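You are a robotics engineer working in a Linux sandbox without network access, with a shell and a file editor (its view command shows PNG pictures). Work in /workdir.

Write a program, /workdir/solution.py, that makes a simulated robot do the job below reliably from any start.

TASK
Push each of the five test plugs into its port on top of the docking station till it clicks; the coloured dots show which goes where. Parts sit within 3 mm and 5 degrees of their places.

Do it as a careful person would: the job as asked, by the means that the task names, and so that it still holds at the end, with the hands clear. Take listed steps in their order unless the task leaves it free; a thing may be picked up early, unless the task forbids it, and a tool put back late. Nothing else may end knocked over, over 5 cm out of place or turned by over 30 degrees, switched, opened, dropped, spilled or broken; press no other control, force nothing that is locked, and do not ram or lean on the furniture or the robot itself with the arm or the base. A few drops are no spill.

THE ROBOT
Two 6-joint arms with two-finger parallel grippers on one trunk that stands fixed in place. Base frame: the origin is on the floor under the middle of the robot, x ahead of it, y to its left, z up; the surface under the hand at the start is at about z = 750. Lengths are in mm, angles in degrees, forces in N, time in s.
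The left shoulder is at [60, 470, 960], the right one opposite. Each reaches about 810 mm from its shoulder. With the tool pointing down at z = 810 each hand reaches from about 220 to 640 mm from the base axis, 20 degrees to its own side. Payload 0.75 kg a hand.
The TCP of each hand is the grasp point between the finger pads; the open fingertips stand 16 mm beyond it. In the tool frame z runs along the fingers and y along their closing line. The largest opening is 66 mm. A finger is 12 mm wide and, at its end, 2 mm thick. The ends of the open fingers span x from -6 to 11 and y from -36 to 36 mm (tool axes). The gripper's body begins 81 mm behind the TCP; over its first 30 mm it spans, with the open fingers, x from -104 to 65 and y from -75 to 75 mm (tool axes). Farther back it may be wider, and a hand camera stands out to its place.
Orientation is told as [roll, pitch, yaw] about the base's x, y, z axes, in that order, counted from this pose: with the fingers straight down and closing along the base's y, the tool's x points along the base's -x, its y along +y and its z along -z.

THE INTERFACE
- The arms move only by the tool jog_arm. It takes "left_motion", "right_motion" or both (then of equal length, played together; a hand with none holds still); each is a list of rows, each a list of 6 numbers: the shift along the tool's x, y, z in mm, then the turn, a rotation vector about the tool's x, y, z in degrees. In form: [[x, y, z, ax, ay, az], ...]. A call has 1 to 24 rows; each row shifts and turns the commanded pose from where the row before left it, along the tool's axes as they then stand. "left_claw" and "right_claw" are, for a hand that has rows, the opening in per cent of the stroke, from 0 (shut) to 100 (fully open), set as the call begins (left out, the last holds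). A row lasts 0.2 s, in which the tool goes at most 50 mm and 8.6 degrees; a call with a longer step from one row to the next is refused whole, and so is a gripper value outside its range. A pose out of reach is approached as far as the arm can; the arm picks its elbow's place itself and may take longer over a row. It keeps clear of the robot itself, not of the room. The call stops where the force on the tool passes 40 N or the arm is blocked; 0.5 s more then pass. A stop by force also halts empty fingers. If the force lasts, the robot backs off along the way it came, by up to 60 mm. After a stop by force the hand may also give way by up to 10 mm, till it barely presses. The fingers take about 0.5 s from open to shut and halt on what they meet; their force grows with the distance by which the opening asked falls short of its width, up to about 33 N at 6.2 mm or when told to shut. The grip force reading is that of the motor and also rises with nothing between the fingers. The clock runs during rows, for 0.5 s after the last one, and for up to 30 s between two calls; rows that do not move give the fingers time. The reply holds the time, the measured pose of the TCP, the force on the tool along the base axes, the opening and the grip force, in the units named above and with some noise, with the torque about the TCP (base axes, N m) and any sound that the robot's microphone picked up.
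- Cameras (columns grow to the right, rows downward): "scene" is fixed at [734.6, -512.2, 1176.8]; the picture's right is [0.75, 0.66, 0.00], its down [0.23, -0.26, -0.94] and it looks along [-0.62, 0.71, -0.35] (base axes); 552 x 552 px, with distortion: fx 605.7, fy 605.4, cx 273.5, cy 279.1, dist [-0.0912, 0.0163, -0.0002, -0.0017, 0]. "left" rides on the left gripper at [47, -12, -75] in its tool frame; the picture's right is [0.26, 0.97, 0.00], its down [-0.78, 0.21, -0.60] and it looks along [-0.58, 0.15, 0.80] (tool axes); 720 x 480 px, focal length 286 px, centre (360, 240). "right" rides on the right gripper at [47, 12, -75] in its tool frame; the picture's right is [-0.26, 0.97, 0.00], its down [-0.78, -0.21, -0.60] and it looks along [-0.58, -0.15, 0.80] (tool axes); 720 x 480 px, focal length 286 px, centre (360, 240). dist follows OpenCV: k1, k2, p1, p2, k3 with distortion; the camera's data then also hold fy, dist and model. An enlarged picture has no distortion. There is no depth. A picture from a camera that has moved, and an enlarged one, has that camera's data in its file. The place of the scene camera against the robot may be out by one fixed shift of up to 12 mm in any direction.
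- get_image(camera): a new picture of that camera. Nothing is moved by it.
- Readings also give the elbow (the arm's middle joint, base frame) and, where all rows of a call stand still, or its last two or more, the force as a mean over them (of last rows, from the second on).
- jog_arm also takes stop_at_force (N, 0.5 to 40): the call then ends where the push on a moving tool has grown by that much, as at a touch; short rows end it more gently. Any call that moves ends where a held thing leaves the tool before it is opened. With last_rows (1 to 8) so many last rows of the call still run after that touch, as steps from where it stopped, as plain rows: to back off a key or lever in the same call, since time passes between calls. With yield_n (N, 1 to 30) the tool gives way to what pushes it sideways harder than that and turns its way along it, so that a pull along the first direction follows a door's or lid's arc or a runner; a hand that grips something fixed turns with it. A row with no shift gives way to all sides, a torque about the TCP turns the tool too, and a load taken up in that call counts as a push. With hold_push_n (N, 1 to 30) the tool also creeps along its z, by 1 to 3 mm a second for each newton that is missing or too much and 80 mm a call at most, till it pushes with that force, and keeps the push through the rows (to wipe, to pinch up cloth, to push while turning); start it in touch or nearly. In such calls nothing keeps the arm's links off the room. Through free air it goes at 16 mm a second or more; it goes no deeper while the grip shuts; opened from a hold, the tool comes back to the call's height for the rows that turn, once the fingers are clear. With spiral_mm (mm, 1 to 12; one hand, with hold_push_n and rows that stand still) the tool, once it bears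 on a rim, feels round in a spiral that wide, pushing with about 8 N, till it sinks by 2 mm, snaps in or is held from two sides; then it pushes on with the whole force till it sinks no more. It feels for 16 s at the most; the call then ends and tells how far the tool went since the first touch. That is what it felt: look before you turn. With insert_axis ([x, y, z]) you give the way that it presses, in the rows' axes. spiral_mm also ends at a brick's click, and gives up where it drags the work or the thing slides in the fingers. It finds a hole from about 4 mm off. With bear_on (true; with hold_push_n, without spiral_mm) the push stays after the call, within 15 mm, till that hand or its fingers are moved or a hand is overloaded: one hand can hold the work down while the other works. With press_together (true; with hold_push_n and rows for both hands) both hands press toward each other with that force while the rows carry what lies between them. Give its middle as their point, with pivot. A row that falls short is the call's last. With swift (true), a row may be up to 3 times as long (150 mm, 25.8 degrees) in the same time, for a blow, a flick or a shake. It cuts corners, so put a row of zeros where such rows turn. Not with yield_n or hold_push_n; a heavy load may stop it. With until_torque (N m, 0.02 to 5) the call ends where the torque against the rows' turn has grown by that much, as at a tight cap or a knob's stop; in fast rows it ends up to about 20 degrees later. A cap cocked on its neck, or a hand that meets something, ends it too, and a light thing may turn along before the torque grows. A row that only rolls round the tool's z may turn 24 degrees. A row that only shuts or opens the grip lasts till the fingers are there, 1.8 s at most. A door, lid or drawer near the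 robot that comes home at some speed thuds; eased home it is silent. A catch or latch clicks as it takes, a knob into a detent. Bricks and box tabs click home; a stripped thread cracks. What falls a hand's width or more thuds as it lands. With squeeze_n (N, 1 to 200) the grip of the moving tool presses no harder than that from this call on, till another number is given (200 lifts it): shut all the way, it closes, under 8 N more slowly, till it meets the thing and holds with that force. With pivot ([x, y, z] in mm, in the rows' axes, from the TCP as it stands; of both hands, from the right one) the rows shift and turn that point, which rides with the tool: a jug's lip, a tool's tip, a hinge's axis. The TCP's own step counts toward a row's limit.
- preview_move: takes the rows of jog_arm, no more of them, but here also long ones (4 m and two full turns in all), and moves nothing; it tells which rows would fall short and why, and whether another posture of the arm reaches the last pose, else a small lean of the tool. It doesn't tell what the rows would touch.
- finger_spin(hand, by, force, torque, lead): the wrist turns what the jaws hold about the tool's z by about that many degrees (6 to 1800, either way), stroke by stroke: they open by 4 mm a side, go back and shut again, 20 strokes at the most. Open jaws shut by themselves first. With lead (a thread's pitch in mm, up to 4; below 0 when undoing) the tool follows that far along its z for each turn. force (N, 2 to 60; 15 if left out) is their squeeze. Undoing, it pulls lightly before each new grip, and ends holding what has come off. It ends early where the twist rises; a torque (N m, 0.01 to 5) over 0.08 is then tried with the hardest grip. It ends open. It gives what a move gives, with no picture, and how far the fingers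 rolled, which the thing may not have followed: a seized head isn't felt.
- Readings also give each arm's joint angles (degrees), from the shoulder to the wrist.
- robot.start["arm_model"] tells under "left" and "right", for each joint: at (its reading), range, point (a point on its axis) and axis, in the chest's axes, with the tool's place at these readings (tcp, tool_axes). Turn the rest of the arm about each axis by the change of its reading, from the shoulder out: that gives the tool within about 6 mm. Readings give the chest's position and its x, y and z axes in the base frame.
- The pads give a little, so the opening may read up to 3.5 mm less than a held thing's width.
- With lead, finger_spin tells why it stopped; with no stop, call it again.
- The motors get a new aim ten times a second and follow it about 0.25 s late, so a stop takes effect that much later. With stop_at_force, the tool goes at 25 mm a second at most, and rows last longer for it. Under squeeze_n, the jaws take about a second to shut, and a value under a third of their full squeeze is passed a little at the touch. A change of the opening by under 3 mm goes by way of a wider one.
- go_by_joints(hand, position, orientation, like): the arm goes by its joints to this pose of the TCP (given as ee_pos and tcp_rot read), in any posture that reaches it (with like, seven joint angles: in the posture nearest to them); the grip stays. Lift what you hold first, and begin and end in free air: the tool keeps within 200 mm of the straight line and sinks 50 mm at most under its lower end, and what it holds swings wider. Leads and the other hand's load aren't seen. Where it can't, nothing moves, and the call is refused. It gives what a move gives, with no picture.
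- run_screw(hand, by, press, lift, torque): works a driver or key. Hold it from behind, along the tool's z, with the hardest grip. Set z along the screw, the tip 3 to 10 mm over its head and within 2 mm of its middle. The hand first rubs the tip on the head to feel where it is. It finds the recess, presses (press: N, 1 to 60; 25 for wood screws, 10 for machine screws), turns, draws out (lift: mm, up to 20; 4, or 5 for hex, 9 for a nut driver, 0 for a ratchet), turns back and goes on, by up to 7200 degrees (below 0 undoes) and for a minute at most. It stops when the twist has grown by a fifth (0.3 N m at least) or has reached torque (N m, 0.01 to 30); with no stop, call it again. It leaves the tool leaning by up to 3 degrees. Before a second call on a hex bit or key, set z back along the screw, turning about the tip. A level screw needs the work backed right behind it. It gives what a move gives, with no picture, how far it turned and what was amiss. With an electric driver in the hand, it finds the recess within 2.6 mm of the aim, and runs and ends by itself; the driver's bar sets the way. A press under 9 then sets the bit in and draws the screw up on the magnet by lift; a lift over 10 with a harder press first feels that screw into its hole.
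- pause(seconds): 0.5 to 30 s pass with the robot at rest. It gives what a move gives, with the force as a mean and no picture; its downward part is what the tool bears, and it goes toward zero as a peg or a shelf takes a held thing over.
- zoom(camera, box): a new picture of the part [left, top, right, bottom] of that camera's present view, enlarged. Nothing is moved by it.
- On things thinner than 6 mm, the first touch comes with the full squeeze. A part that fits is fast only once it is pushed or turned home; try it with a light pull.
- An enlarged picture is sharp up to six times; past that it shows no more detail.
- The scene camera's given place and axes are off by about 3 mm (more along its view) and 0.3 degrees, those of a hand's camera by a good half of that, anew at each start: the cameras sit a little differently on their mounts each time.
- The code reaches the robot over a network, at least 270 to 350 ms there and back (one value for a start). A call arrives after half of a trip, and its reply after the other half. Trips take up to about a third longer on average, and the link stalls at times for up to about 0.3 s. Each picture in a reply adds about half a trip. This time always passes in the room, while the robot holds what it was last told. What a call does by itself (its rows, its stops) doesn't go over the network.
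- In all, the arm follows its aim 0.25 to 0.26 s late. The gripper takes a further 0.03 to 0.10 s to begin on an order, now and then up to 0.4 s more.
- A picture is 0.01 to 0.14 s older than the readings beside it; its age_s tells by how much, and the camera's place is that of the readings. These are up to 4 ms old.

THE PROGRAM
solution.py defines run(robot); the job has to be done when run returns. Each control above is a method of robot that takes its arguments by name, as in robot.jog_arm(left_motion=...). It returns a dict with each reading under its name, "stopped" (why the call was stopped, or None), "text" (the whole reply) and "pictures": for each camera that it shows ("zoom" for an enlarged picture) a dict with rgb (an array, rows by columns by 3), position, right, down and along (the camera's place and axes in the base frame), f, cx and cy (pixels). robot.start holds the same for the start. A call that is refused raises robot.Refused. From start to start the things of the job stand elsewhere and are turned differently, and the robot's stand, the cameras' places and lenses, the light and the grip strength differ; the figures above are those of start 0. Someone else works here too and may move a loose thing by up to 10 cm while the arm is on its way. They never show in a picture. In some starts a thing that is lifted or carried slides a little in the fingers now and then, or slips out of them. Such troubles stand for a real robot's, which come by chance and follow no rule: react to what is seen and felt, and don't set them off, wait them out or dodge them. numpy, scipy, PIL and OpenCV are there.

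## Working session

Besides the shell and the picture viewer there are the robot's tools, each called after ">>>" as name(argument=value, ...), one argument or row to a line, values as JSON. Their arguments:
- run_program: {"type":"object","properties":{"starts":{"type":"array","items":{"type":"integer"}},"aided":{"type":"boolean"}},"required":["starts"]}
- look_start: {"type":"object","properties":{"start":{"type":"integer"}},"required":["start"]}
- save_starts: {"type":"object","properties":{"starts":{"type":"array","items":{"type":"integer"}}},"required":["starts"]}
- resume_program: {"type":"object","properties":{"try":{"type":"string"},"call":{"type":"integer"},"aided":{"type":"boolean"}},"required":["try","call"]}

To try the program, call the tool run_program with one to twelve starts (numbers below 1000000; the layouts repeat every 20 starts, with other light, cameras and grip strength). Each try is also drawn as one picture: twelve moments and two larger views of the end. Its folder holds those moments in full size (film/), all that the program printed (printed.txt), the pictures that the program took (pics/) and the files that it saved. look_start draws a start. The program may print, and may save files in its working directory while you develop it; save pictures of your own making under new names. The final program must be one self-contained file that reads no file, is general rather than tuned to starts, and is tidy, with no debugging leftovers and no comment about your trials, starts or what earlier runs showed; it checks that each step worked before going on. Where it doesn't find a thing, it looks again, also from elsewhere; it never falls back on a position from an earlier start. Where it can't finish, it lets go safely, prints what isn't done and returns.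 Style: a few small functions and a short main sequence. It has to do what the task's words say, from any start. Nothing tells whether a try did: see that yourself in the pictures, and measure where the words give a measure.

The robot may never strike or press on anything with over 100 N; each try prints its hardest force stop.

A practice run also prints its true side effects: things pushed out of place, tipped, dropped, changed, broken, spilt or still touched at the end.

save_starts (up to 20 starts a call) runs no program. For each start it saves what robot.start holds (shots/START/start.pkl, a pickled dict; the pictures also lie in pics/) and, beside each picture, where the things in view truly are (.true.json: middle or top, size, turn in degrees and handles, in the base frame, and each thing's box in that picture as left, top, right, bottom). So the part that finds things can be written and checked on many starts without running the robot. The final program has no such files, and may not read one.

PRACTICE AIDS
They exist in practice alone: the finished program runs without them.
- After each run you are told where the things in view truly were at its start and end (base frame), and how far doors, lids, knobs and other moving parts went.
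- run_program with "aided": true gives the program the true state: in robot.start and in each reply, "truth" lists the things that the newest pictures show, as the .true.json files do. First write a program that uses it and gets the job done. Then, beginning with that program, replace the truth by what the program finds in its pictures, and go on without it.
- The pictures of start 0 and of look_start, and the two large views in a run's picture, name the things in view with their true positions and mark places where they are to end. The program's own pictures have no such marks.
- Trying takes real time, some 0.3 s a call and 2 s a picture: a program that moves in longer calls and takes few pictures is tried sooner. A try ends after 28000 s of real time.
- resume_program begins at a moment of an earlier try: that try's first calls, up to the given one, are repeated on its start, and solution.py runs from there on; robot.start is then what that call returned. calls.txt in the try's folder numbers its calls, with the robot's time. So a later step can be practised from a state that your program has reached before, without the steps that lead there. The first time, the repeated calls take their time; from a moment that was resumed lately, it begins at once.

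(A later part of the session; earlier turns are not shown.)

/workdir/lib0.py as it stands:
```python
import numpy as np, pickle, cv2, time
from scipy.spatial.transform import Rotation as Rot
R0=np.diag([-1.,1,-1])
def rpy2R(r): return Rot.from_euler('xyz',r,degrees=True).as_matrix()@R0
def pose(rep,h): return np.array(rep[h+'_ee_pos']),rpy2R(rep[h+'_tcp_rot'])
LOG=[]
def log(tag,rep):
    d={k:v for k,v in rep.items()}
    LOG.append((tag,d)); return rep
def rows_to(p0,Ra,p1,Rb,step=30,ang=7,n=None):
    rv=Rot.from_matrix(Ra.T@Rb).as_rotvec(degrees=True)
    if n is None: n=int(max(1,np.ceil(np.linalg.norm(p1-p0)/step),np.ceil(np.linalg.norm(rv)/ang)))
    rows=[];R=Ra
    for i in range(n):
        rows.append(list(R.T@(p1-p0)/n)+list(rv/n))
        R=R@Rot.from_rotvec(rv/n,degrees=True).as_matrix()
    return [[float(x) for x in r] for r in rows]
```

```bash
cd /workdir; ls runs/*; ls runs/002_start0/pics runs/002_start0/film; head -c 3500 runs/002_start0/printed.txt | cut -c1-400; cat runs/002_start0/calls.txt | head -8
```

```text
calls.txt
film
film.png
log.pkl
pics
printed.txt
solution.py
runs/002_start0/film:
00_0s.png
01_5s.png
02_5s.png
03_11s.png
04_16s.png
05_22s.png
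06_22s.png
07_27s.png
08_33s.png
09_40s.png
10_40s.png
11_42s.png

runs/002_start0/pics:
000_left.json
000_left.png
000_right.json
000_right.png
000_scene.json
000_scene.png
002_right.json
002_right.png
003_zoom.json
003_zoom.png
004_zoom.json
004_zoom.png
005_zoom.json
005_zoom.png
040_right.json
040_right.png
041_zoom.json
041_zoom.png
045_left.json
045_left.png
046_zoom.json
046_zoom.png
047_zoom.json
047_zoom.png
048_zoom.json
048_zoom.png
[{'name': 'red usb test plug', 'centre': [421.0, 27.0, 784.0], 'size': [18.0, 9.0, 43.0], 'yaw': 1.0, 'tilt': 0, 'foot_top_z': [763.0, 806.0]}, {'name': 'yellow video test plug', 'centre': [241.0, 34.0, 768.0], 'size': [21.0, 12.0, 37.0], 'yaw': -62.0, 'tilt': 0, 'foot_top_z': [750.0, 787.0]}, {'name': 'green network test plug', 'centre': [481.0, 89.0, 771.0], 'size': [15.0, 14.0, 43.0], 'yaw': 10
go right [ 360. -145.  900.] -> [359.2, -141.5, 893.8] [-0.7, 0.7, 0.3] [6.6, 8.6, -0.8] 1.6 None []
time: 1.6
left_ee_pos: [350.0, 229.5, 1084.6]
left_tcp_rot: [0.5, 0.5, 0.0]
left_force: [-1.0, 0.4, -1.3]
left_ft_torque: [-0.09, -0.21, 0.02]
left_width: 65.9
left_gripper_force: 0.1
left_joint angles: [39.7, 4.1, 0.0, 80.3, 0.0, 96.3, 39.6]
left_elbow: [123.6, 418.9, 1254.4]
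right_ee_pos: [359.2, -141.5, 893.8]
right_tcp_rot: [-0.7, 0.7, 0.3]
right_force: [6.6, 8.6, -0.8]
right_ft_torque: [-0.15, 0.11, -0.02]
right_width: 66.2
right_gripper_force: 0.0
right_joint angles: [47.6, 23.1, 0.0, 90.3, 0.1, 67.6, 47.3]
right_elbow: [174.6, -342.8, 1214.1]
right joints allow a turn about the tool's z of: [120.0, -220.0]
chest position: [-0.1, -0.1, 960.0]
chest axes: [[1.0, 0.0, 0.0], [0.0, 1.0, 0.0], [0.0, 0.0, 1.0]]
taken
3.00 times; it has an f, cx and cy of its own {'position': array([ 312.1, -129.2,  968.9]), 'right': array([ 0.2518,  0.9677, -0.0138]), 'down': array([ 0.7832, -0.1954,  0.5903]), 'along': array([ 0.5685, -0.1594, -0.8071]), 'f': 856.6, 'cx': 360.0, 'cy': 420.0, 'age_s': 0.029, 'rgb': (480, 720, 3)}
3.00 times; it has an f, cx and cy of its own {'position': array([ 312.1, -129.3,  968.9]), 'right': array([ 0.2519,  0.9677, -0.0138]), 'down': array([ 0.7831, -0.1955,  0.5903]), 'along': array([ 0.5685, -0.1595, -0.8071]), 'f': 856.6, 'cx': 720.0, 'cy': 420.0, 'age_s': 0.033, 'rgb': (480, 720, 3)}
3.00 times; it has an f, cx and cy of its own {'position': array([ 312.1, -129.3,  969. ]), 'right': array([ 0.252 ,  0.9676, -0.0137]), 'down': array([ 0.7831, -0.1955,  0.5903]), 'along': array([ 0.5685, -0.1595, -0.8071]), 'f': 856.6, 'cx': 0.0, 'cy': 540.0, 'age_s': 0.022, 'rgb': (480, 720, 3)}
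still [359.4, -142.6, 893.0] [-0.6, 0.7, 0.2]
still [359.4, -
1 1.6 s jog_arm
2 2.0 s get_image
3 2.5 s zoom
4 3.2 s zoom
5 3.7 s zoom
6 5.2 s jog_arm
7 6.5 s jog_arm
8 7.7 s jog_arm
```

View /workdir/runs/002_start0/film.png

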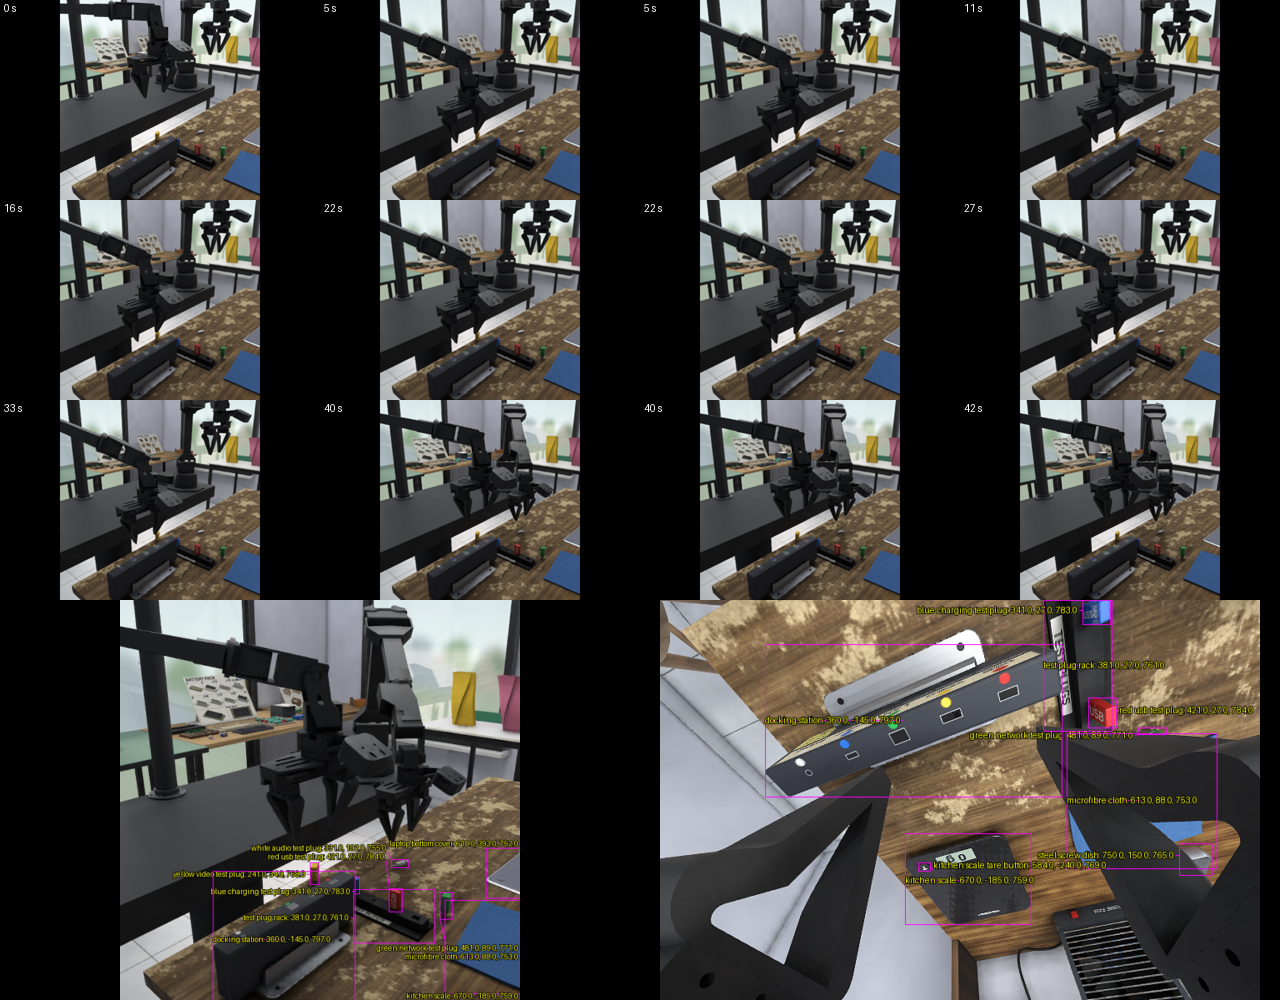

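```bash
cd /workdir; cat > mont.py <<'E'
import sys,cv2,numpy as np,os
def mont(files,out,cols=2,w=720,h=480):
    ims=[]
    for f in files:
        im=cv2.imread(f) if isinstance(f,str) else f
        s=min(w/im.shape[1],h/im.shape[0]); im=cv2.resize(im,None,fx=s,fy=s,interpolation=cv2.INTER_AREA if s<1 else cv2.INTER_CUBIC)
        c=np.zeros((h,w,3),np.uint8); c[:im.shape[0],:im.shape[1]]=im[:h,:w]
        if isinstance(f,str): cv2.putText(c,os.path.basename(f)[:-4],(3,14),0,.5,(0,255,255),1)
        ims.append(c)
    while len(ims)%cols: ims.append(ims[0]*0)
    cv2.imwrite(out,np.vstack([np.hstack(ims[i:i+cols]) for i in range(0,len(ims),cols)]),[1,92])
if __name__=='__main__':
    cols,w,h=map(int,sys.argv[1].split(','))
    mont(sys.argv[2:],'v/m.jpg',cols,w,h)
E
cd runs/002_start0/pics; P=$PWD; cd /workdir; python3 mont.py 2,720,480 $P/002_right.png $P/003_zoom.png $P/040_right.png $P/041_zoom.png $P/045_left.png $P/046_zoom.png $P/047_zoom.png $P/048_zoom.png
```

```text
(no output)
```

View /workdir/v/m.jpg

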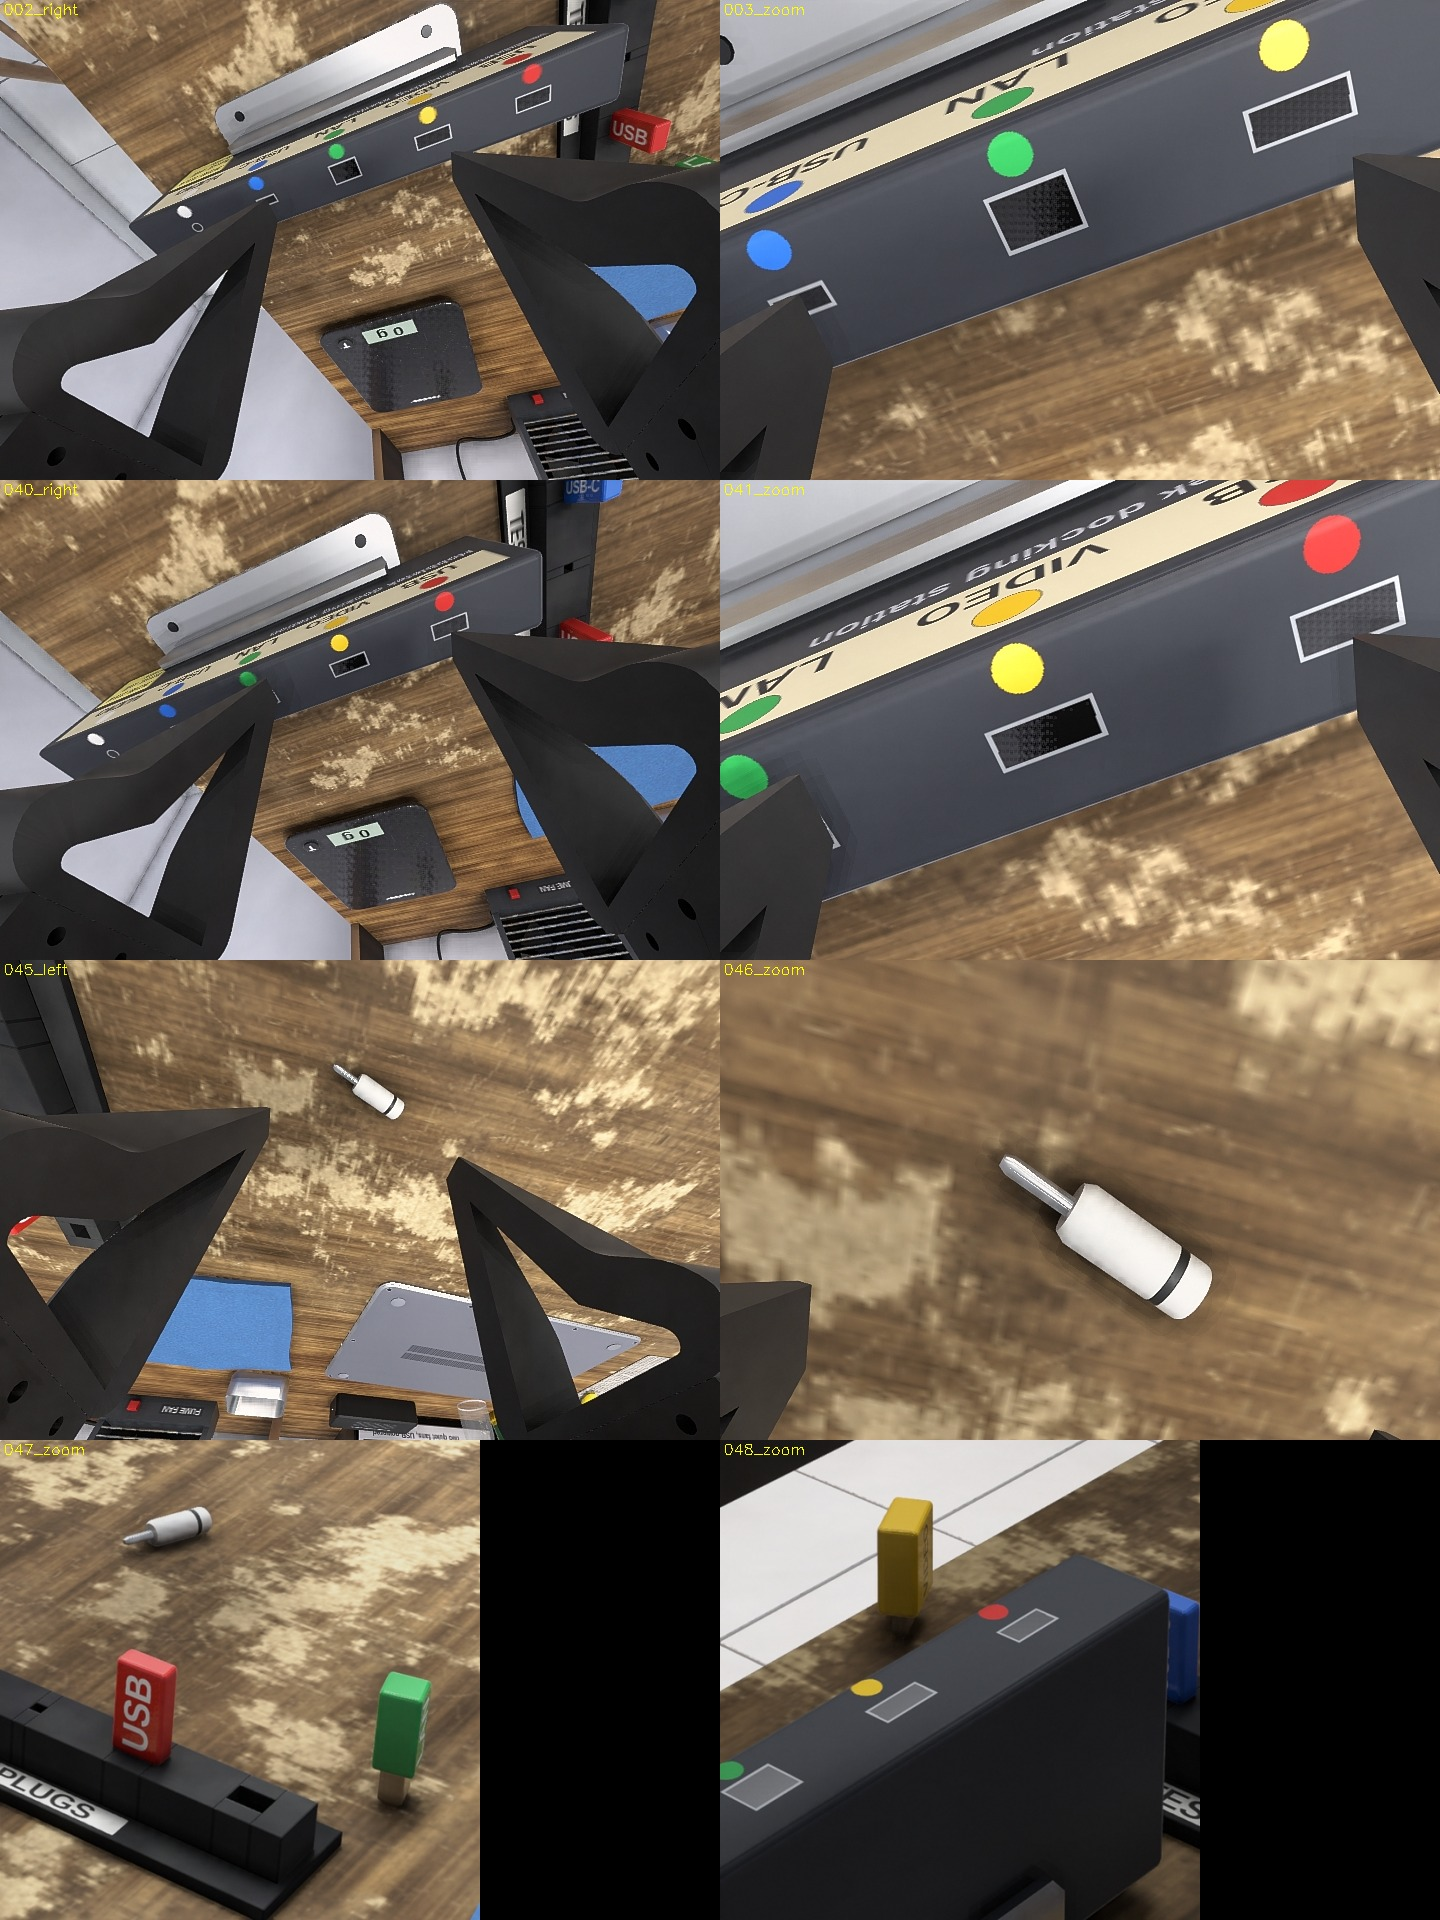

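```bash
cd /workdir; cat > dev.py <<'E'
import numpy as np, cv2, json, pickle
from scipy.spatial.transform import Rotation as Rot
from scipy.optimize import least_squares
np.set_printoptions(precision=2,suppress=True,linewidth=160)
def load(f):
    d=json.load(open(f+'.json')); d={k:(np.array(v) if isinstance(v,list) else v) for k,v in d.items()}
    d['rgb']=cv2.imread(f+'.png')[...,::-1].copy(); return d
def camR(p):
    R=np.array([p['right'],p['down'],p['along']]).T; u,_,v=np.linalg.svd(R); return u@v
def proj(p,X,R=None,t=None):
    R=camR(p) if R is None else R; t=p['position'] if t is None else t
    c=(np.asarray(X,float)-t)@R
    return np.stack([c[...,0]/c[...,2]*p['f']+p['cx'],c[...,1]/c[...,2]*p['f']+p['cy']],-1)
def back(p,uv,z,R=None,t=None):
    R=camR(p) if R is None else R; t=p['position'] if t is None else t
    uv=np.asarray(uv,float)
    d=np.stack([(uv[...,0]-p['cx'])/p['f'],(uv[...,1]-p['cy'])/p['f'],np.ones(uv.shape[:-1])],-1)@R.T
    return t+d*((z-t[2])/d[...,2])[...,None]
E
python3 -c "
from dev import *
P='runs/002_start0/pics/'
p=load(P+'048_zoom'); print({k:v for k,v in p.items() if k!='rgb'})
for n,uv in dict(red=(273,172),yel=(146,247),redport=(307,185),yelport=(181,262),grnport=(42,346),c1=(356,115),c2=(446,152)).items(): print(n,back(p,uv,836))
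p=load(P+'002_right')
for n,uv in dict(red=(532,73),yel=(428,115),grn=(336,151),blu=(256,183),wh=(184,212),rp=(533,98),yp=(433,137),gp=(345,170),wp=(197,227)).items(): print(n,back(p,uv,836))
print(p['position'])
"

```

```text
{'position': array([ 734.6, -512.2, 1176.8]), 'right': array([0.75, 0.66, 0.  ]), 'down': array([ 0.23, -0.26, -0.94]), 'along': array([-0.62,  0.71, -0.35]), 'f': 3296.5, 'cx': 239.7, 'cy': -386.8, 'age_s': 0.072}
red [348.33 -61.07 836.  ]
yel [348.6  -99.65 836.  ]
redport [356.94 -60.48 836.  ]
yelport [357.5  -99.23 836.  ]
grnport [ 357.84 -138.2   836.  ]
c1 [345.97 -31.37 836.  ]
c2 [369.93 -31.23 836.  ]
red [342.1  -67.52 836.  ]
yel [ 347.61 -109.63  836.  ]
grn [ 352.81 -153.25  836.  ]
blu [ 358.4  -197.42  836.  ]
wh [ 364.32 -243.43  836.  ]
rp [351.82 -66.29 836.  ]
yp [ 357.59 -108.52  836.  ]
gp [ 362.86 -151.79  836.  ]
wp [ 374.71 -242.2   836.  ]
[ 312.1 -129.1  968.9]
```

```bash
cd /workdir; cat > t1.py <<'E'
from dev import *
P='runs/002_start0/pics/'
p=load(P+'002_right')
uv=np.array([(532,73),(428,115),(336,151),(256,183),(184,212),(533,98),(433,137),(345,170),(197,227)],float)
def model(d): return np.array([(-d,80,0),(-d,40,0),(-d,0,0),(-d,-40,0),(-d,-80,0),(0,80,0),(0,40,0),(0,0,0),(0,-80,0)],float)+[360,-145,836]
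R=camR(p)
def f(x): return np.r_[(proj(p,model(x[6]),Rot.from_rotvec(x[:3],degrees=True).as_matrix()@R,p['position']+x[3:6])-uv).ravel(),x[1]*.2]
s=least_squares(f,[0,0,0,0,0,0,9.]); print(s.x,s.fun)
x=s.x; dR=Rot.from_rotvec(x[:3],degrees=True).as_matrix()
out=[]
for n in ('002_right','003_zoom','005_zoom','004_zoom'):
    q=load(P+n)
    k=6
    ys,xs=np.meshgrid(np.arange(-130,130,1/k),np.arange(-22,22,1/k))
    m=proj(q,np.stack([xs+360,ys-145,836+0*xs],-1),dR@camR(q),q['position']+x[3:6]).astype(np.float32)
    im=cv2.remap(q['rgb'],m[...,0],m[...,1],cv2.INTER_LINEAR)[...,::-1].copy()
    for yy in range(-130,130,10): im[-12:,(yy+130)*k]=(0,255,255)
    for xx in range(-20,22,5): im[(xx+22)*k,::4]=(0,255,255)
    out.append(im)
cv2.imwrite('v/m.jpg',np.vstack(out))
E
python3 t1.py
```

```text
[  2.3    0.4   -6.53   4.82   5.07 -10.81   9.22] [ 0.15  0.01 -0.18 -0.36  0.47  0.1  -0.18  0.28  0.1  -0.1  -0.08  0.3  -0.09 -0.42 -0.15  0.29 -0.06 -0.09  0.08]
```

View /workdir/v/m.jpg

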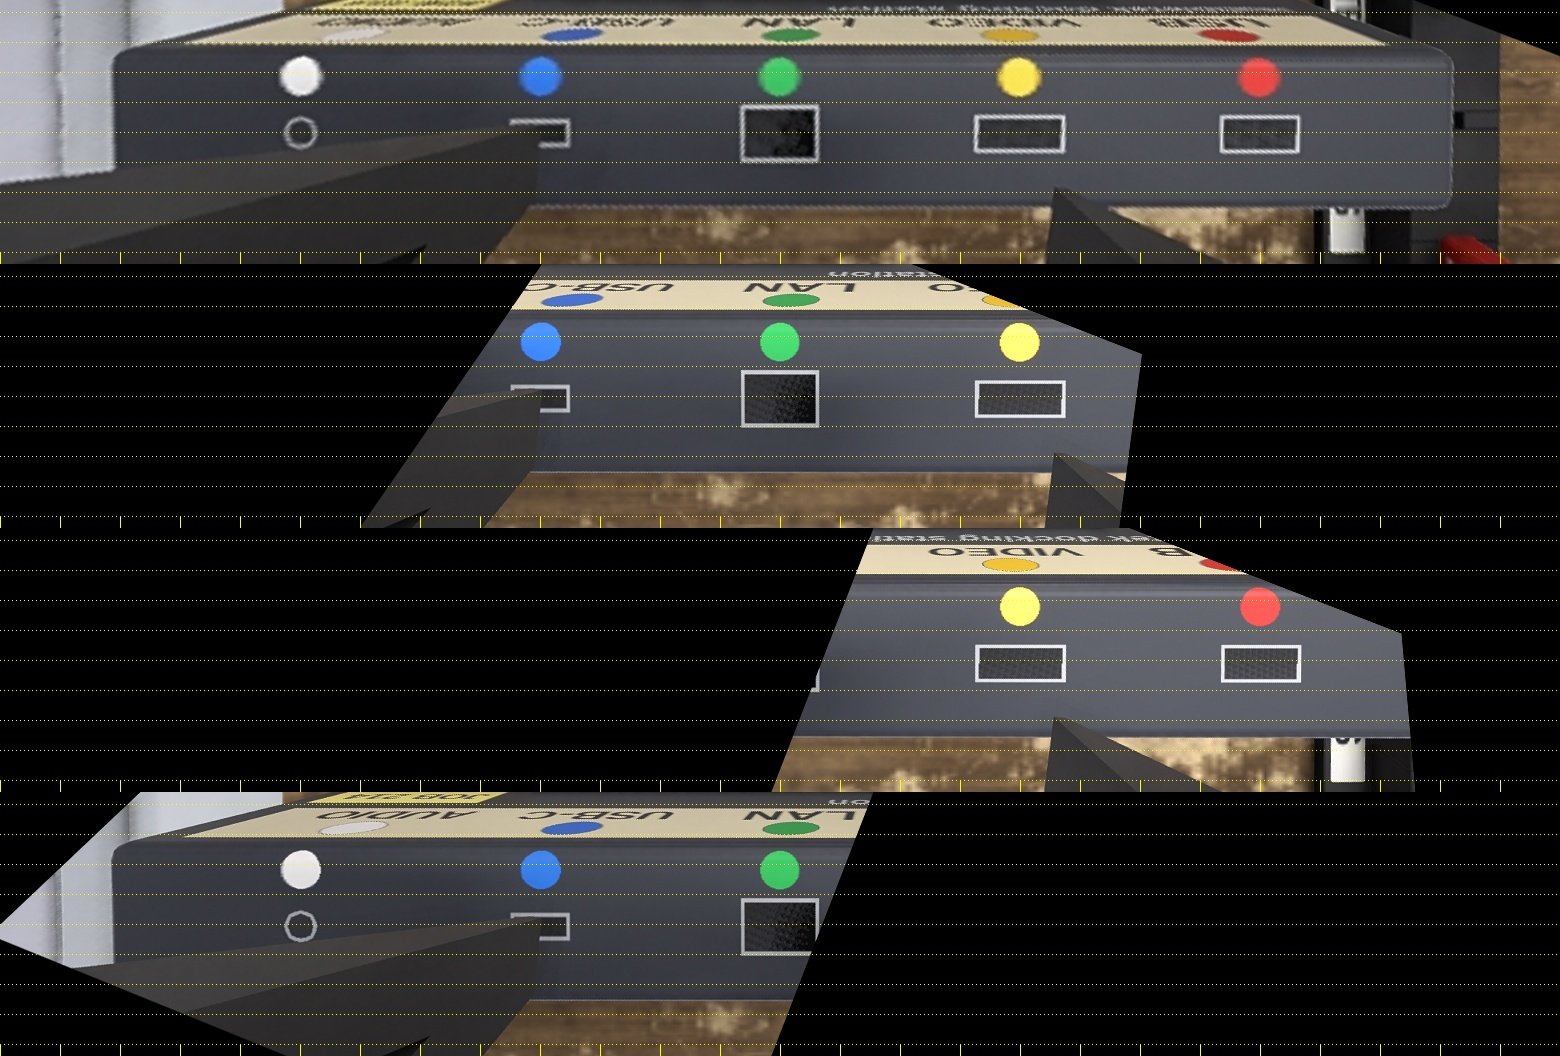

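```bash
cd /workdir; cat > t2.py <<'E'
from dev import *
from mont import mont
out=[]
for s in (0,7,3,9):
    p=load(f'shots/{s}/pics/000_scene')
    K=np.array([[p['f'],0,p['cx']],[0,p['fy'],p['cy']],[0,0,1]])
    T=json.load(open(f'shots/{s}/pics/000_scene.true.json'))['things']
    d=[t for t in T if 'dock' in t['name']][0]; c=np.array(d['centre'])
    R=camR(p)
    def pr(X):
        X=(np.array(X,float)-p['position'])@R
        return cv2.projectPoints(X.reshape(-1,1,3),np.zeros(3),np.zeros(3),K,p['dist'])[0].reshape(-1,2)
    im=cv2.resize(p['rgb'][...,::-1],None,fx=3,fy=3,interpolation=cv2.INTER_CUBIC)
    pts=pr([c+[a,b,39] for a,b in ((-15,-125),(-15,125),(15,125),(15,-125))])
    cv2.polylines(im,[np.int32((pts+.5)*3)],True,(0,0,255))
    for y in (-80,-40,0,40,80): cv2.circle(im,tuple(np.int32((pr([c+[0,y,39]])[0]+.5)*3)),2,(255,0,255),-1)
    for t in T:
        if 'plug' in t['name']: cv2.circle(im,tuple(np.int32((pr([t['centre']])[0]+.5)*3)),3,(255,255,255),-1)
    u,v=np.int32(pts.mean(0)*3); u=np.clip(u,400,1256); v=np.clip(v,300,1356)
    out.append(im[v-300:v+300,u-400:u+400])
mont(out,'v/m.jpg',2,640,480)
E
python3 t2.py
```

```text
(no output)
```

View /workdir/v/m.jpg

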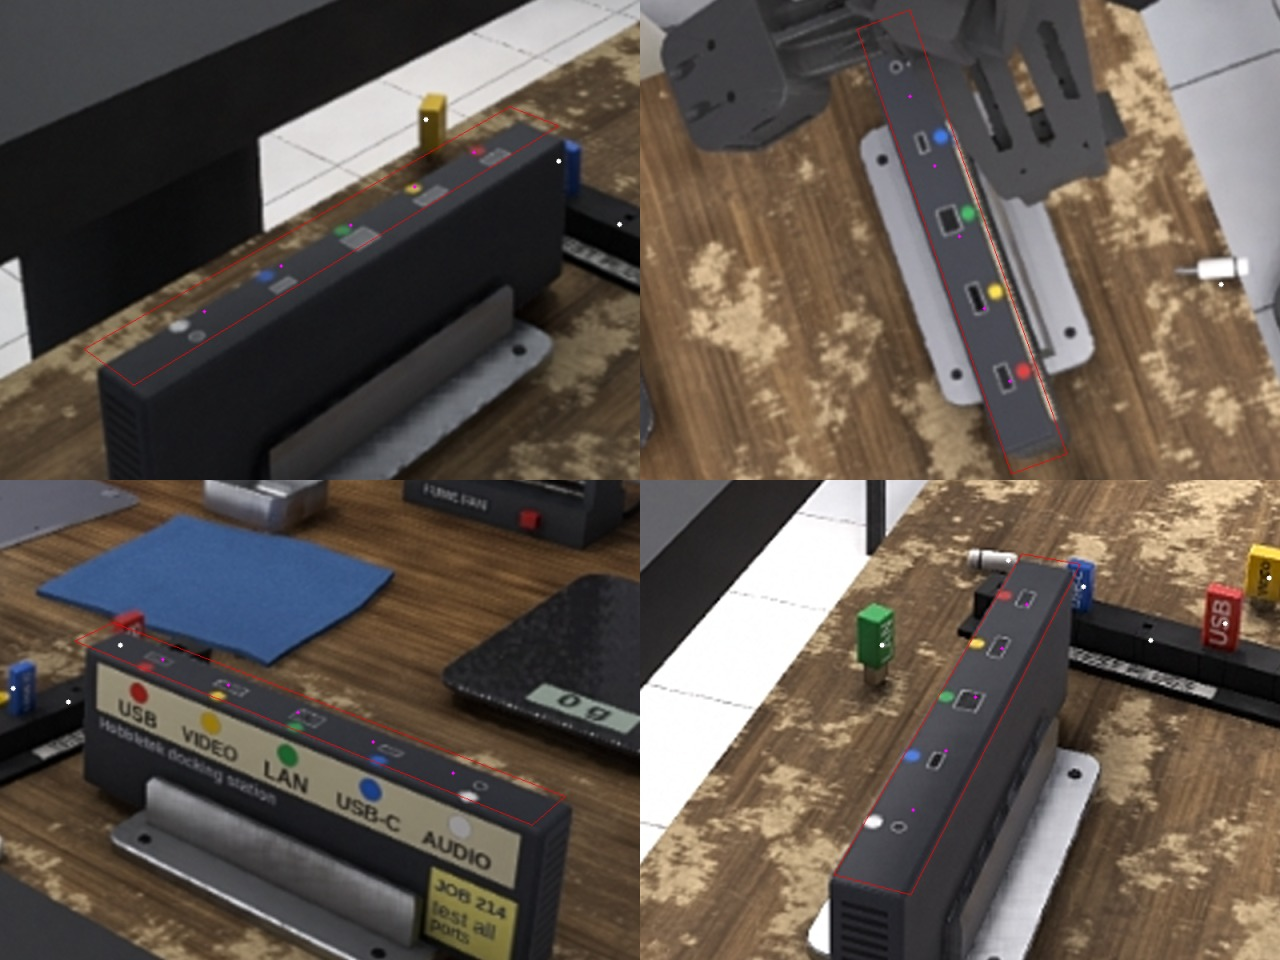

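```bash
cd /workdir; cat > kin.py <<'E'
def turn(v):
    return Rot.from_rotvec(np.asarray(v,float),degrees=True).as_matrix()
def fk(m,q,chest=(0,0,960)):
    R=np.eye(3);t=np.zeros(3)
    for a,p,q0,qq in zip(m['axis'],m['point'],m['at'],q):
        r=turn(np.array(a)*(qq-q0)); p=np.array(p)
        t=t+R@(p-r@p); R=R@r
    return R@m['tcp']+t+chest, R@np.array(m['tool_axes']).T
E
cat > e2.py <<'E'
def run(robot):
    rep=log('start',robot.start)
    th={t['name'].split()[0]:t for t in rep['truth']}
    c=np.array(th['docking']['centre'])
    S={'r':rep}
    def go(h,p,R,**k):
        p=np.array(p,float)
        rows=rows_to(*pose(S['r'],h),p,R)
        while rows:
            r=robot.jog_arm(**{h+'_motion':rows[:24]},**k); rows=rows[24:]
        S['r']=r
        print('go',h,p,'->',r[h+'_ee_pos'],r[h+'_tcp_rot'],r[h+'_joint angles'],r['time'],r['stopped'])
        return r
    def shot(h):
        S['r']=log(h,robot.get_image(camera=h))
    def ori(yaw,tilt=0,roll=0): return turn([0,0,yaw])@turn([0,tilt,0])@turn([roll,0,0])@R0
    go('left',[300,330,1050],R0)
    for i,(dx,dy,z,yaw,tilt,roll) in enumerate([(0,0,910,0,0,0),(0,40,910,0,0,0),(0,-40,910,0,0,0),(0,0,910,0,0,0),(30,0,940,0,0,0),(0,0,910,0,0,0),
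        (0,0,920,30,0,0),(0,0,920,0,0,0),(0,0,920,-30,0,0),(0,0,920,0,0,0),(0,-30,920,90,0,0),(0,0,920,90,-25,0),(0,0,930,0,-25,0),(0,0,930,0,25,0),(0,30,930,0,0,30),(0,-30,930,0,0,-20),(0,20,930,-70,0,0),(0,0,910,0,0,0)]):
        go('right',[c[0]+dx,c[1]+dy,z],ori(yaw,tilt,roll),right_claw=30); shot('right')
    h='right'
    def rd(t,r): S['r']=r; print(t,r[h+'_ee_pos'],r[h+'_tcp_rot'],r[h+'_force'],r[h+'_joint angles'],r['time'])
    def dither(d,A=5,n=8):
        pts=[np.r_[d,0,0,0]+A*(1-i/n)*(-1)**i*np.array([.6,.9,.9,.2,.2,.2]) for i in range(n+1)]
        return np.diff([np.zeros(6)]+pts,axis=0).tolist()
    for d in ([0,0,0],[0,0,0],[1,0,0],[1,0,0],[-1,0,0],[0,1,0],[0,1,0],[0,-1,0],[0,0,1],[0,0,1],[0,0,-1]):
        rd('dither %s'%d,robot.jog_arm(right_motion=dither(d)))
    for d in ([0,0,0],[0,0,0],[1,0,0],[1,0,0],[-1,0,0],[0,1,0],[0,1,0],[0,-1,0],[0,0,1],[0,0,1],[0,0,-1]):
        b=np.array([4,-5,-12.])
        rd('updown %s'%d,robot.jog_arm(right_motion=[np.r_[b+d,0,0,0].tolist(),[0]*6]+[np.r_[-b/4,0,0,0].tolist()]*4))
    for i in range(3): rd('pause',robot.pause(seconds=3))
    go('right',[300,-400,1050],R0)
    for i,(dx,dy,z,yaw,tilt,roll) in enumerate([(0,120,930,0,0,0),(0,150,930,0,0,0),(0,120,930,0,0,0),(0,60,930,0,0,-20),(0,30,930,0,0,-40),(0,100,930,-30,0,0),(0,100,930,-90,0,0),(0,60,930,-90,-30,0),(0,120,930,0,-20,0),(0,120,930,0,20,0),(0,120,930,0,0,0)]):
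        go('left',[c[0]+dx,c[1]+dy,z],ori(yaw,tilt,roll),left_claw=0); shot('left')
    go('left',[380,150,950],ori(-90))
    go('right',[380,-120,960],ori(90,-50),right_claw=100); shot('right')
    go('left',[380,150,950],ori(0),left_claw=30); shot('right')
    log('scene',robot.get_image(camera='scene'))
    pickle.dump(LOG,open('log.pkl','wb'))
E
cat lib0.py kin.py e2.py > solution.py
```

```text
(no output)
```

>>> run_program(
  starts=[0,9],
  aided=true,
)

```text
start 0: the program crashed; ended at 4 s after 3 calls; force stops 0; side effects: none; picture: runs/003_start0/film.png
truly, at the start (base frame, mm): red usb test plug middle [421.0, 27.0, 784.0], turned 1.0 degrees; yellow video test plug middle [241.0, 34.0, 768.0], turned -62.0 degrees; green network test plug middle [481.0, 89.0, 771.0], turned 102.0 degrees; blue charging test plug middle [341.0, 27.0, 783.0], turned 1.0 degrees; white audio test plug middle [331.0, 192.0, 755.0], turned 160.0 degrees; docking station middle [360.0, -145.0, 797.0], turned -90.0 degrees; test plug rack middle [381.0, 27.0, 761.0], turned 1.0 degrees; kitchen scale tare button middle [584.0, -240.0, 769.0], slid to -0.0 (shut 0.0, open 2.0); microfibre cloth middle [613.0, 88.0, 753.0]; kitchen scale middle [670.0, -185.0, 759.0], turned -90.0 degrees; laptop bottom cover middle [610.0, 393.0, 752.0], turned -95.0 degrees
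truly, at the end (base frame, mm): red usb test plug middle [421.0, 27.0, 784.0], turned 1.0 degrees; yellow video test plug middle [241.0, 34.0, 768.0], turned -62.0 degrees; green network test plug middle [481.0, 89.0, 771.0], turned 102.0 degrees; blue charging test plug middle [341.0, 27.0, 783.0], turned 1.0 degrees; white audio test plug middle [331.0, 192.0, 755.0], turned 160.0 degrees; docking station middle [360.0, -145.0, 797.0], turned -90.0 degrees; test plug rack middle [381.0, 27.0, 761.0], turned 1.0 degrees; kitchen scale tare button middle [584.0, -240.0, 769.0], slid to -0.0 (shut 0.0, open 2.0); kitchen scale middle [670.0, -185.0, 759.0], turned -90.0 degrees; microfibre cloth middle [613.0, 88.0, 753.0]; laptop bottom cover middle [610.0, 393.0, 752.0], turned -95.0 degrees
truly, parts that move: kitchen scale tare button slides from 0 (shut) to 2 (open) mm: -0 at the start, -0 to -0 on the way, -0 at the end
go left [ 300.  330. 1050.] -> [302.5, 329.5, 1047.9] [0.3, 0.5, 0.0] [30.1, -14.4, 0.0, 107.8, 0.0, 87.2, 30.0] 1.6 None
go right [ 360. -145.  910.] -> [358.7, -145.3, 903.7] [-0.9, 0.9, -0.2] [47.3, 22.0, 0.0, 90.0, 0.1, 69.2, 47.5] 3.3 None
Traceback (most recent call last):
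  File "solution.py", line 45, in run
    go('right',[c[0]+dx,c[1]+dy,z],ori(yaw,tilt,roll),right_claw=30); shot('right')
    ~~^^^^^^^^^^^^^^^^^^^^^^^^^^^^^^^^^^^^^^^^^^^^^^^^^^^^^^^^^^^^^^
  File "solution.py", line 33, in go
    rows=rows_to(*pose(S['r'],h),p,R)
                  ~~~~^^^^^^^^^^
  File "solution.py", line 5, in pose
    def pose(rep,h): return np.array(rep[h+'_ee_pos']),rpy2R(rep[h+'_tcp_rot'])
                                     ~~~^^^^^^^^^^^^^
KeyError: 'right_ee_pos'

start 9: the program crashed; ended at 4 s after 3 calls; force stops 0; side effects: none; picture: runs/003_start9/film.png
truly, at the start (base frame, mm): red usb test plug middle [442.0, 34.0, 784.0], turned -8.0 degrees; yellow video test plug middle [455.0, 116.0, 768.0], turned 176.0 degrees; green network test plug middle [274.0, -28.0, 771.0], turned 74.0 degrees; blue charging test plug middle [363.0, 46.0, 783.0], turned -8.0 degrees; white audio test plug middle [304.0, 106.0, 755.0], turned -81.0 degrees; docking station middle [360.0, -145.0, 797.0], turned -90.0 degrees; test plug rack middle [403.0, 40.0, 761.0], turned -8.0 degrees; kitchen scale tare button middle [584.0, -240.0, 769.0], slid to -0.0 (shut 0.0, open 2.0); microfibre cloth middle [613.0, 88.0, 753.0]; kitchen scale middle [670.0, -185.0, 759.0], turned -90.0 degrees
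truly, at the end (base frame, mm): red usb test plug middle [442.0, 34.0, 784.0], turned -8.0 degrees; yellow video test plug middle [455.0, 116.0, 768.0], turned 176.0 degrees; green network test plug middle [274.0, -28.0, 771.0], turned 74.0 degrees; blue charging test plug middle [363.0, 46.0, 783.0], turned -8.0 degrees; white audio test plug middle [304.0, 106.0, 755.0], turned -81.0 degrees; docking station middle [360.0, -145.0, 797.0], turned -90.0 degrees; test plug rack middle [403.0, 40.0, 761.0], turned -8.0 degrees; kitchen scale tare button middle [584.0, -240.0, 769.0], slid to -0.0 (shut 0.0, open 2.0); kitchen scale middle [670.0, -185.0, 759.0], turned -90.0 degrees; microfibre cloth middle [613.0, 88.0, 753.0]; laptop bottom cover middle [610.0, 393.0, 752.0], turned -95.0 degrees
truly, parts that move: kitchen scale tare button slides from 0 (shut) to 2 (open) mm: -0 at the start, -0 to -0 on the way, -0 at the end
go left [ 300.  330. 1050.] -> [302.5, 325.8, 1048.8] [0.1, 0.2, 0.0] [30.7, -14.3, 0.0, 107.5, 0.1, 87.1, 30.7] 2.2 None
go right [ 360. -145.  910.] -> [359.1, -143.3, 904.4] [-0.6, 0.5, -0.2] [47.5, 21.9, 0.0, 90.0, 0.0, 68.9, 47.7] 3.8 None
Traceback (most recent call last):
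  File "solution.py", line 45, in run
    go('right',[c[0]+dx,c[1]+dy,z],ori(yaw,tilt,roll),right_claw=30); shot('right')
    ~~^^^^^^^^^^^^^^^^^^^^^^^^^^^^^^^^^^^^^^^^^^^^^^^^^^^^^^^^^^^^^^
  File "solution.py", line 33, in go
    rows=rows_to(*pose(S['r'],h),p,R)
                  ~~~~^^^^^^^^^^
  File "solution.py", line 5, in pose
    def pose(rep,h): return np.array(rep[h+'_ee_pos']),rpy2R(rep[h+'_tcp_rot'])
                                     ~~~^^^^^^^^^^^^^
KeyError: 'right_ee_pos'
```

```bash
cd /workdir; ls runs; grep -v '^go' runs/*3_start0/printed.txt
```

```text
002_start0
003_start0
003_start9
Traceback (most recent call last):
  File "solution.py", line 45, in run
    go('right',[c[0]+dx,c[1]+dy,z],ori(yaw,tilt,roll),right_claw=30); shot('right')
    ~~^^^^^^^^^^^^^^^^^^^^^^^^^^^^^^^^^^^^^^^^^^^^^^^^^^^^^^^^^^^^^^
  File "solution.py", line 33, in go
    rows=rows_to(*pose(S['r'],h),p,R)
                  ~~~~^^^^^^^^^^
  File "solution.py", line 5, in pose
    def pose(rep,h): return np.array(rep[h+'_ee_pos']),rpy2R(rep[h+'_tcp_rot'])
                                     ~~~^^^^^^^^^^^^^
KeyError: 'right_ee_pos'
```

```bash
cd /workdir; sed -i "s/S\['r'\]=log(h,robot.get_image(camera=h))/log(h,{**S['r'],**robot.get_image(camera=h)})/" e2.py
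cat >> lib0.py <<'E'
import builtins
_F=open('dbg.txt','w')
def print(*a): builtins.print(*a,file=_F,flush=True)
E
cat lib0.py kin.py e2.py > solution.py
```

```text
(no output)
```

>>> run_program(
  starts=[0,9],
  aided=true,
)

```text
start 0: the program ran to its end; ended at 157 s after 91 calls; force stops 0; side effects: none; picture: runs/004_start0/film.png
truly, at the start (base frame, mm): red usb test plug middle [421.0, 27.0, 784.0], turned 1.0 degrees; yellow video test plug middle [241.0, 34.0, 768.0], turned -62.0 degrees; green network test plug middle [481.0, 89.0, 771.0], turned 102.0 degrees; blue charging test plug middle [341.0, 27.0, 783.0], turned 1.0 degrees; white audio test plug middle [331.0, 192.0, 755.0], turned 160.0 degrees; docking station middle [360.0, -145.0, 797.0], turned -90.0 degrees; test plug rack middle [381.0, 27.0, 761.0], turned 1.0 degrees; kitchen scale tare button middle [584.0, -240.0, 769.0], slid to -0.0 (shut 0.0, open 2.0); microfibre cloth middle [613.0, 88.0, 753.0]; kitchen scale middle [670.0, -185.0, 759.0], turned -90.0 degrees; laptop bottom cover middle [610.0, 393.0, 752.0], turned -95.0 degrees
truly, at the end (base frame, mm): red usb test plug middle [421.0, 27.0, 784.0], turned 1.0 degrees; yellow video test plug middle [241.0, 34.0, 768.0], turned -62.0 degrees; green network test plug middle [481.0, 89.0, 771.0], turned 102.0 degrees; blue charging test plug middle [341.0, 27.0, 783.0], turned 1.0 degrees; white audio test plug middle [331.0, 192.0, 755.0], turned 160.0 degrees; docking station middle [360.0, -145.0, 797.0], turned -90.0 degrees; test plug rack middle [381.0, 27.0, 761.0], turned 1.0 degrees; kitchen scale tare button middle [584.0, -240.0, 769.0], slid to -0.0 (shut 0.0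, open 2.0); microfibre cloth middle [613.0, 88.0, 753.0]; kitchen scale middle [670.0, -185.0, 759.0], turned -90.0 degrees; laptop bottom cover middle [610.0, 393.0, 752.0], turned -95.0 degrees; steel screw dish middle [750.0, 150.0, 765.0], turned -90.0 degrees
truly, parts that move: kitchen scale tare button slides from 0 (shut) to 2 (open) mm: -0 at the start, -0 to -0 on the way, -0 at the end

start 9: the program ran to its end; ended at 154 s after 91 calls; force stops 0; side effects: none; picture: runs/004_start9/film.png
truly, at the start (base frame, mm): red usb test plug middle [442.0, 34.0, 784.0], turned -8.0 degrees; yellow video test plug middle [455.0, 116.0, 768.0], turned 176.0 degrees; green network test plug middle [274.0, -28.0, 771.0], turned 74.0 degrees; blue charging test plug middle [363.0, 46.0, 783.0], turned -8.0 degrees; white audio test plug middle [304.0, 106.0, 755.0], turned -81.0 degrees; docking station middle [360.0, -145.0, 797.0], turned -90.0 degrees; test plug rack middle [403.0, 40.0, 761.0], turned -8.0 degrees; kitchen scale tare button middle [584.0, -240.0, 769.0], slid to -0.0 (shut 0.0, open 2.0); microfibre cloth middle [613.0, 88.0, 753.0]; kitchen scale middle [670.0, -185.0, 759.0], turned -90.0 degrees
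truly, at the end (base frame, mm): red usb test plug middle [442.0, 34.0, 784.0], turned -8.0 degrees; yellow video test plug middle [455.0, 116.0, 768.0], turned 176.0 degrees; green network test plug middle [274.0, -28.0, 771.0], turned 74.0 degrees; blue charging test plug middle [363.0, 46.0, 783.0], turned -8.0 degrees; white audio test plug middle [304.0, 106.0, 755.0], turned -81.0 degrees; docking station middle [360.0, -145.0, 797.0], turned -90.0 degrees; test plug rack middle [403.0, 40.0, 761.0], turned -8.0 degrees; kitchen scale tare button middle [584.0, -240.0, 769.0], slid to -0.0 (shut 0.0, open 2.0); microfibre cloth middle [613.0, 88.0, 753.0]; kitchen scale middle [670.0, -185.0, 759.0], turned -90.0 degrees; laptop bottom cover middle [610.0, 393.0, 752.0], turned -95.0 degrees; steel screw dish middle [750.0, 150.0, 765.0], turned -90.0 degrees
truly, parts that move: kitchen scale tare button slides from 0 (shut) to 2 (open) mm: -0 at the start, -0 to -0 on the way, -0 at the end
```

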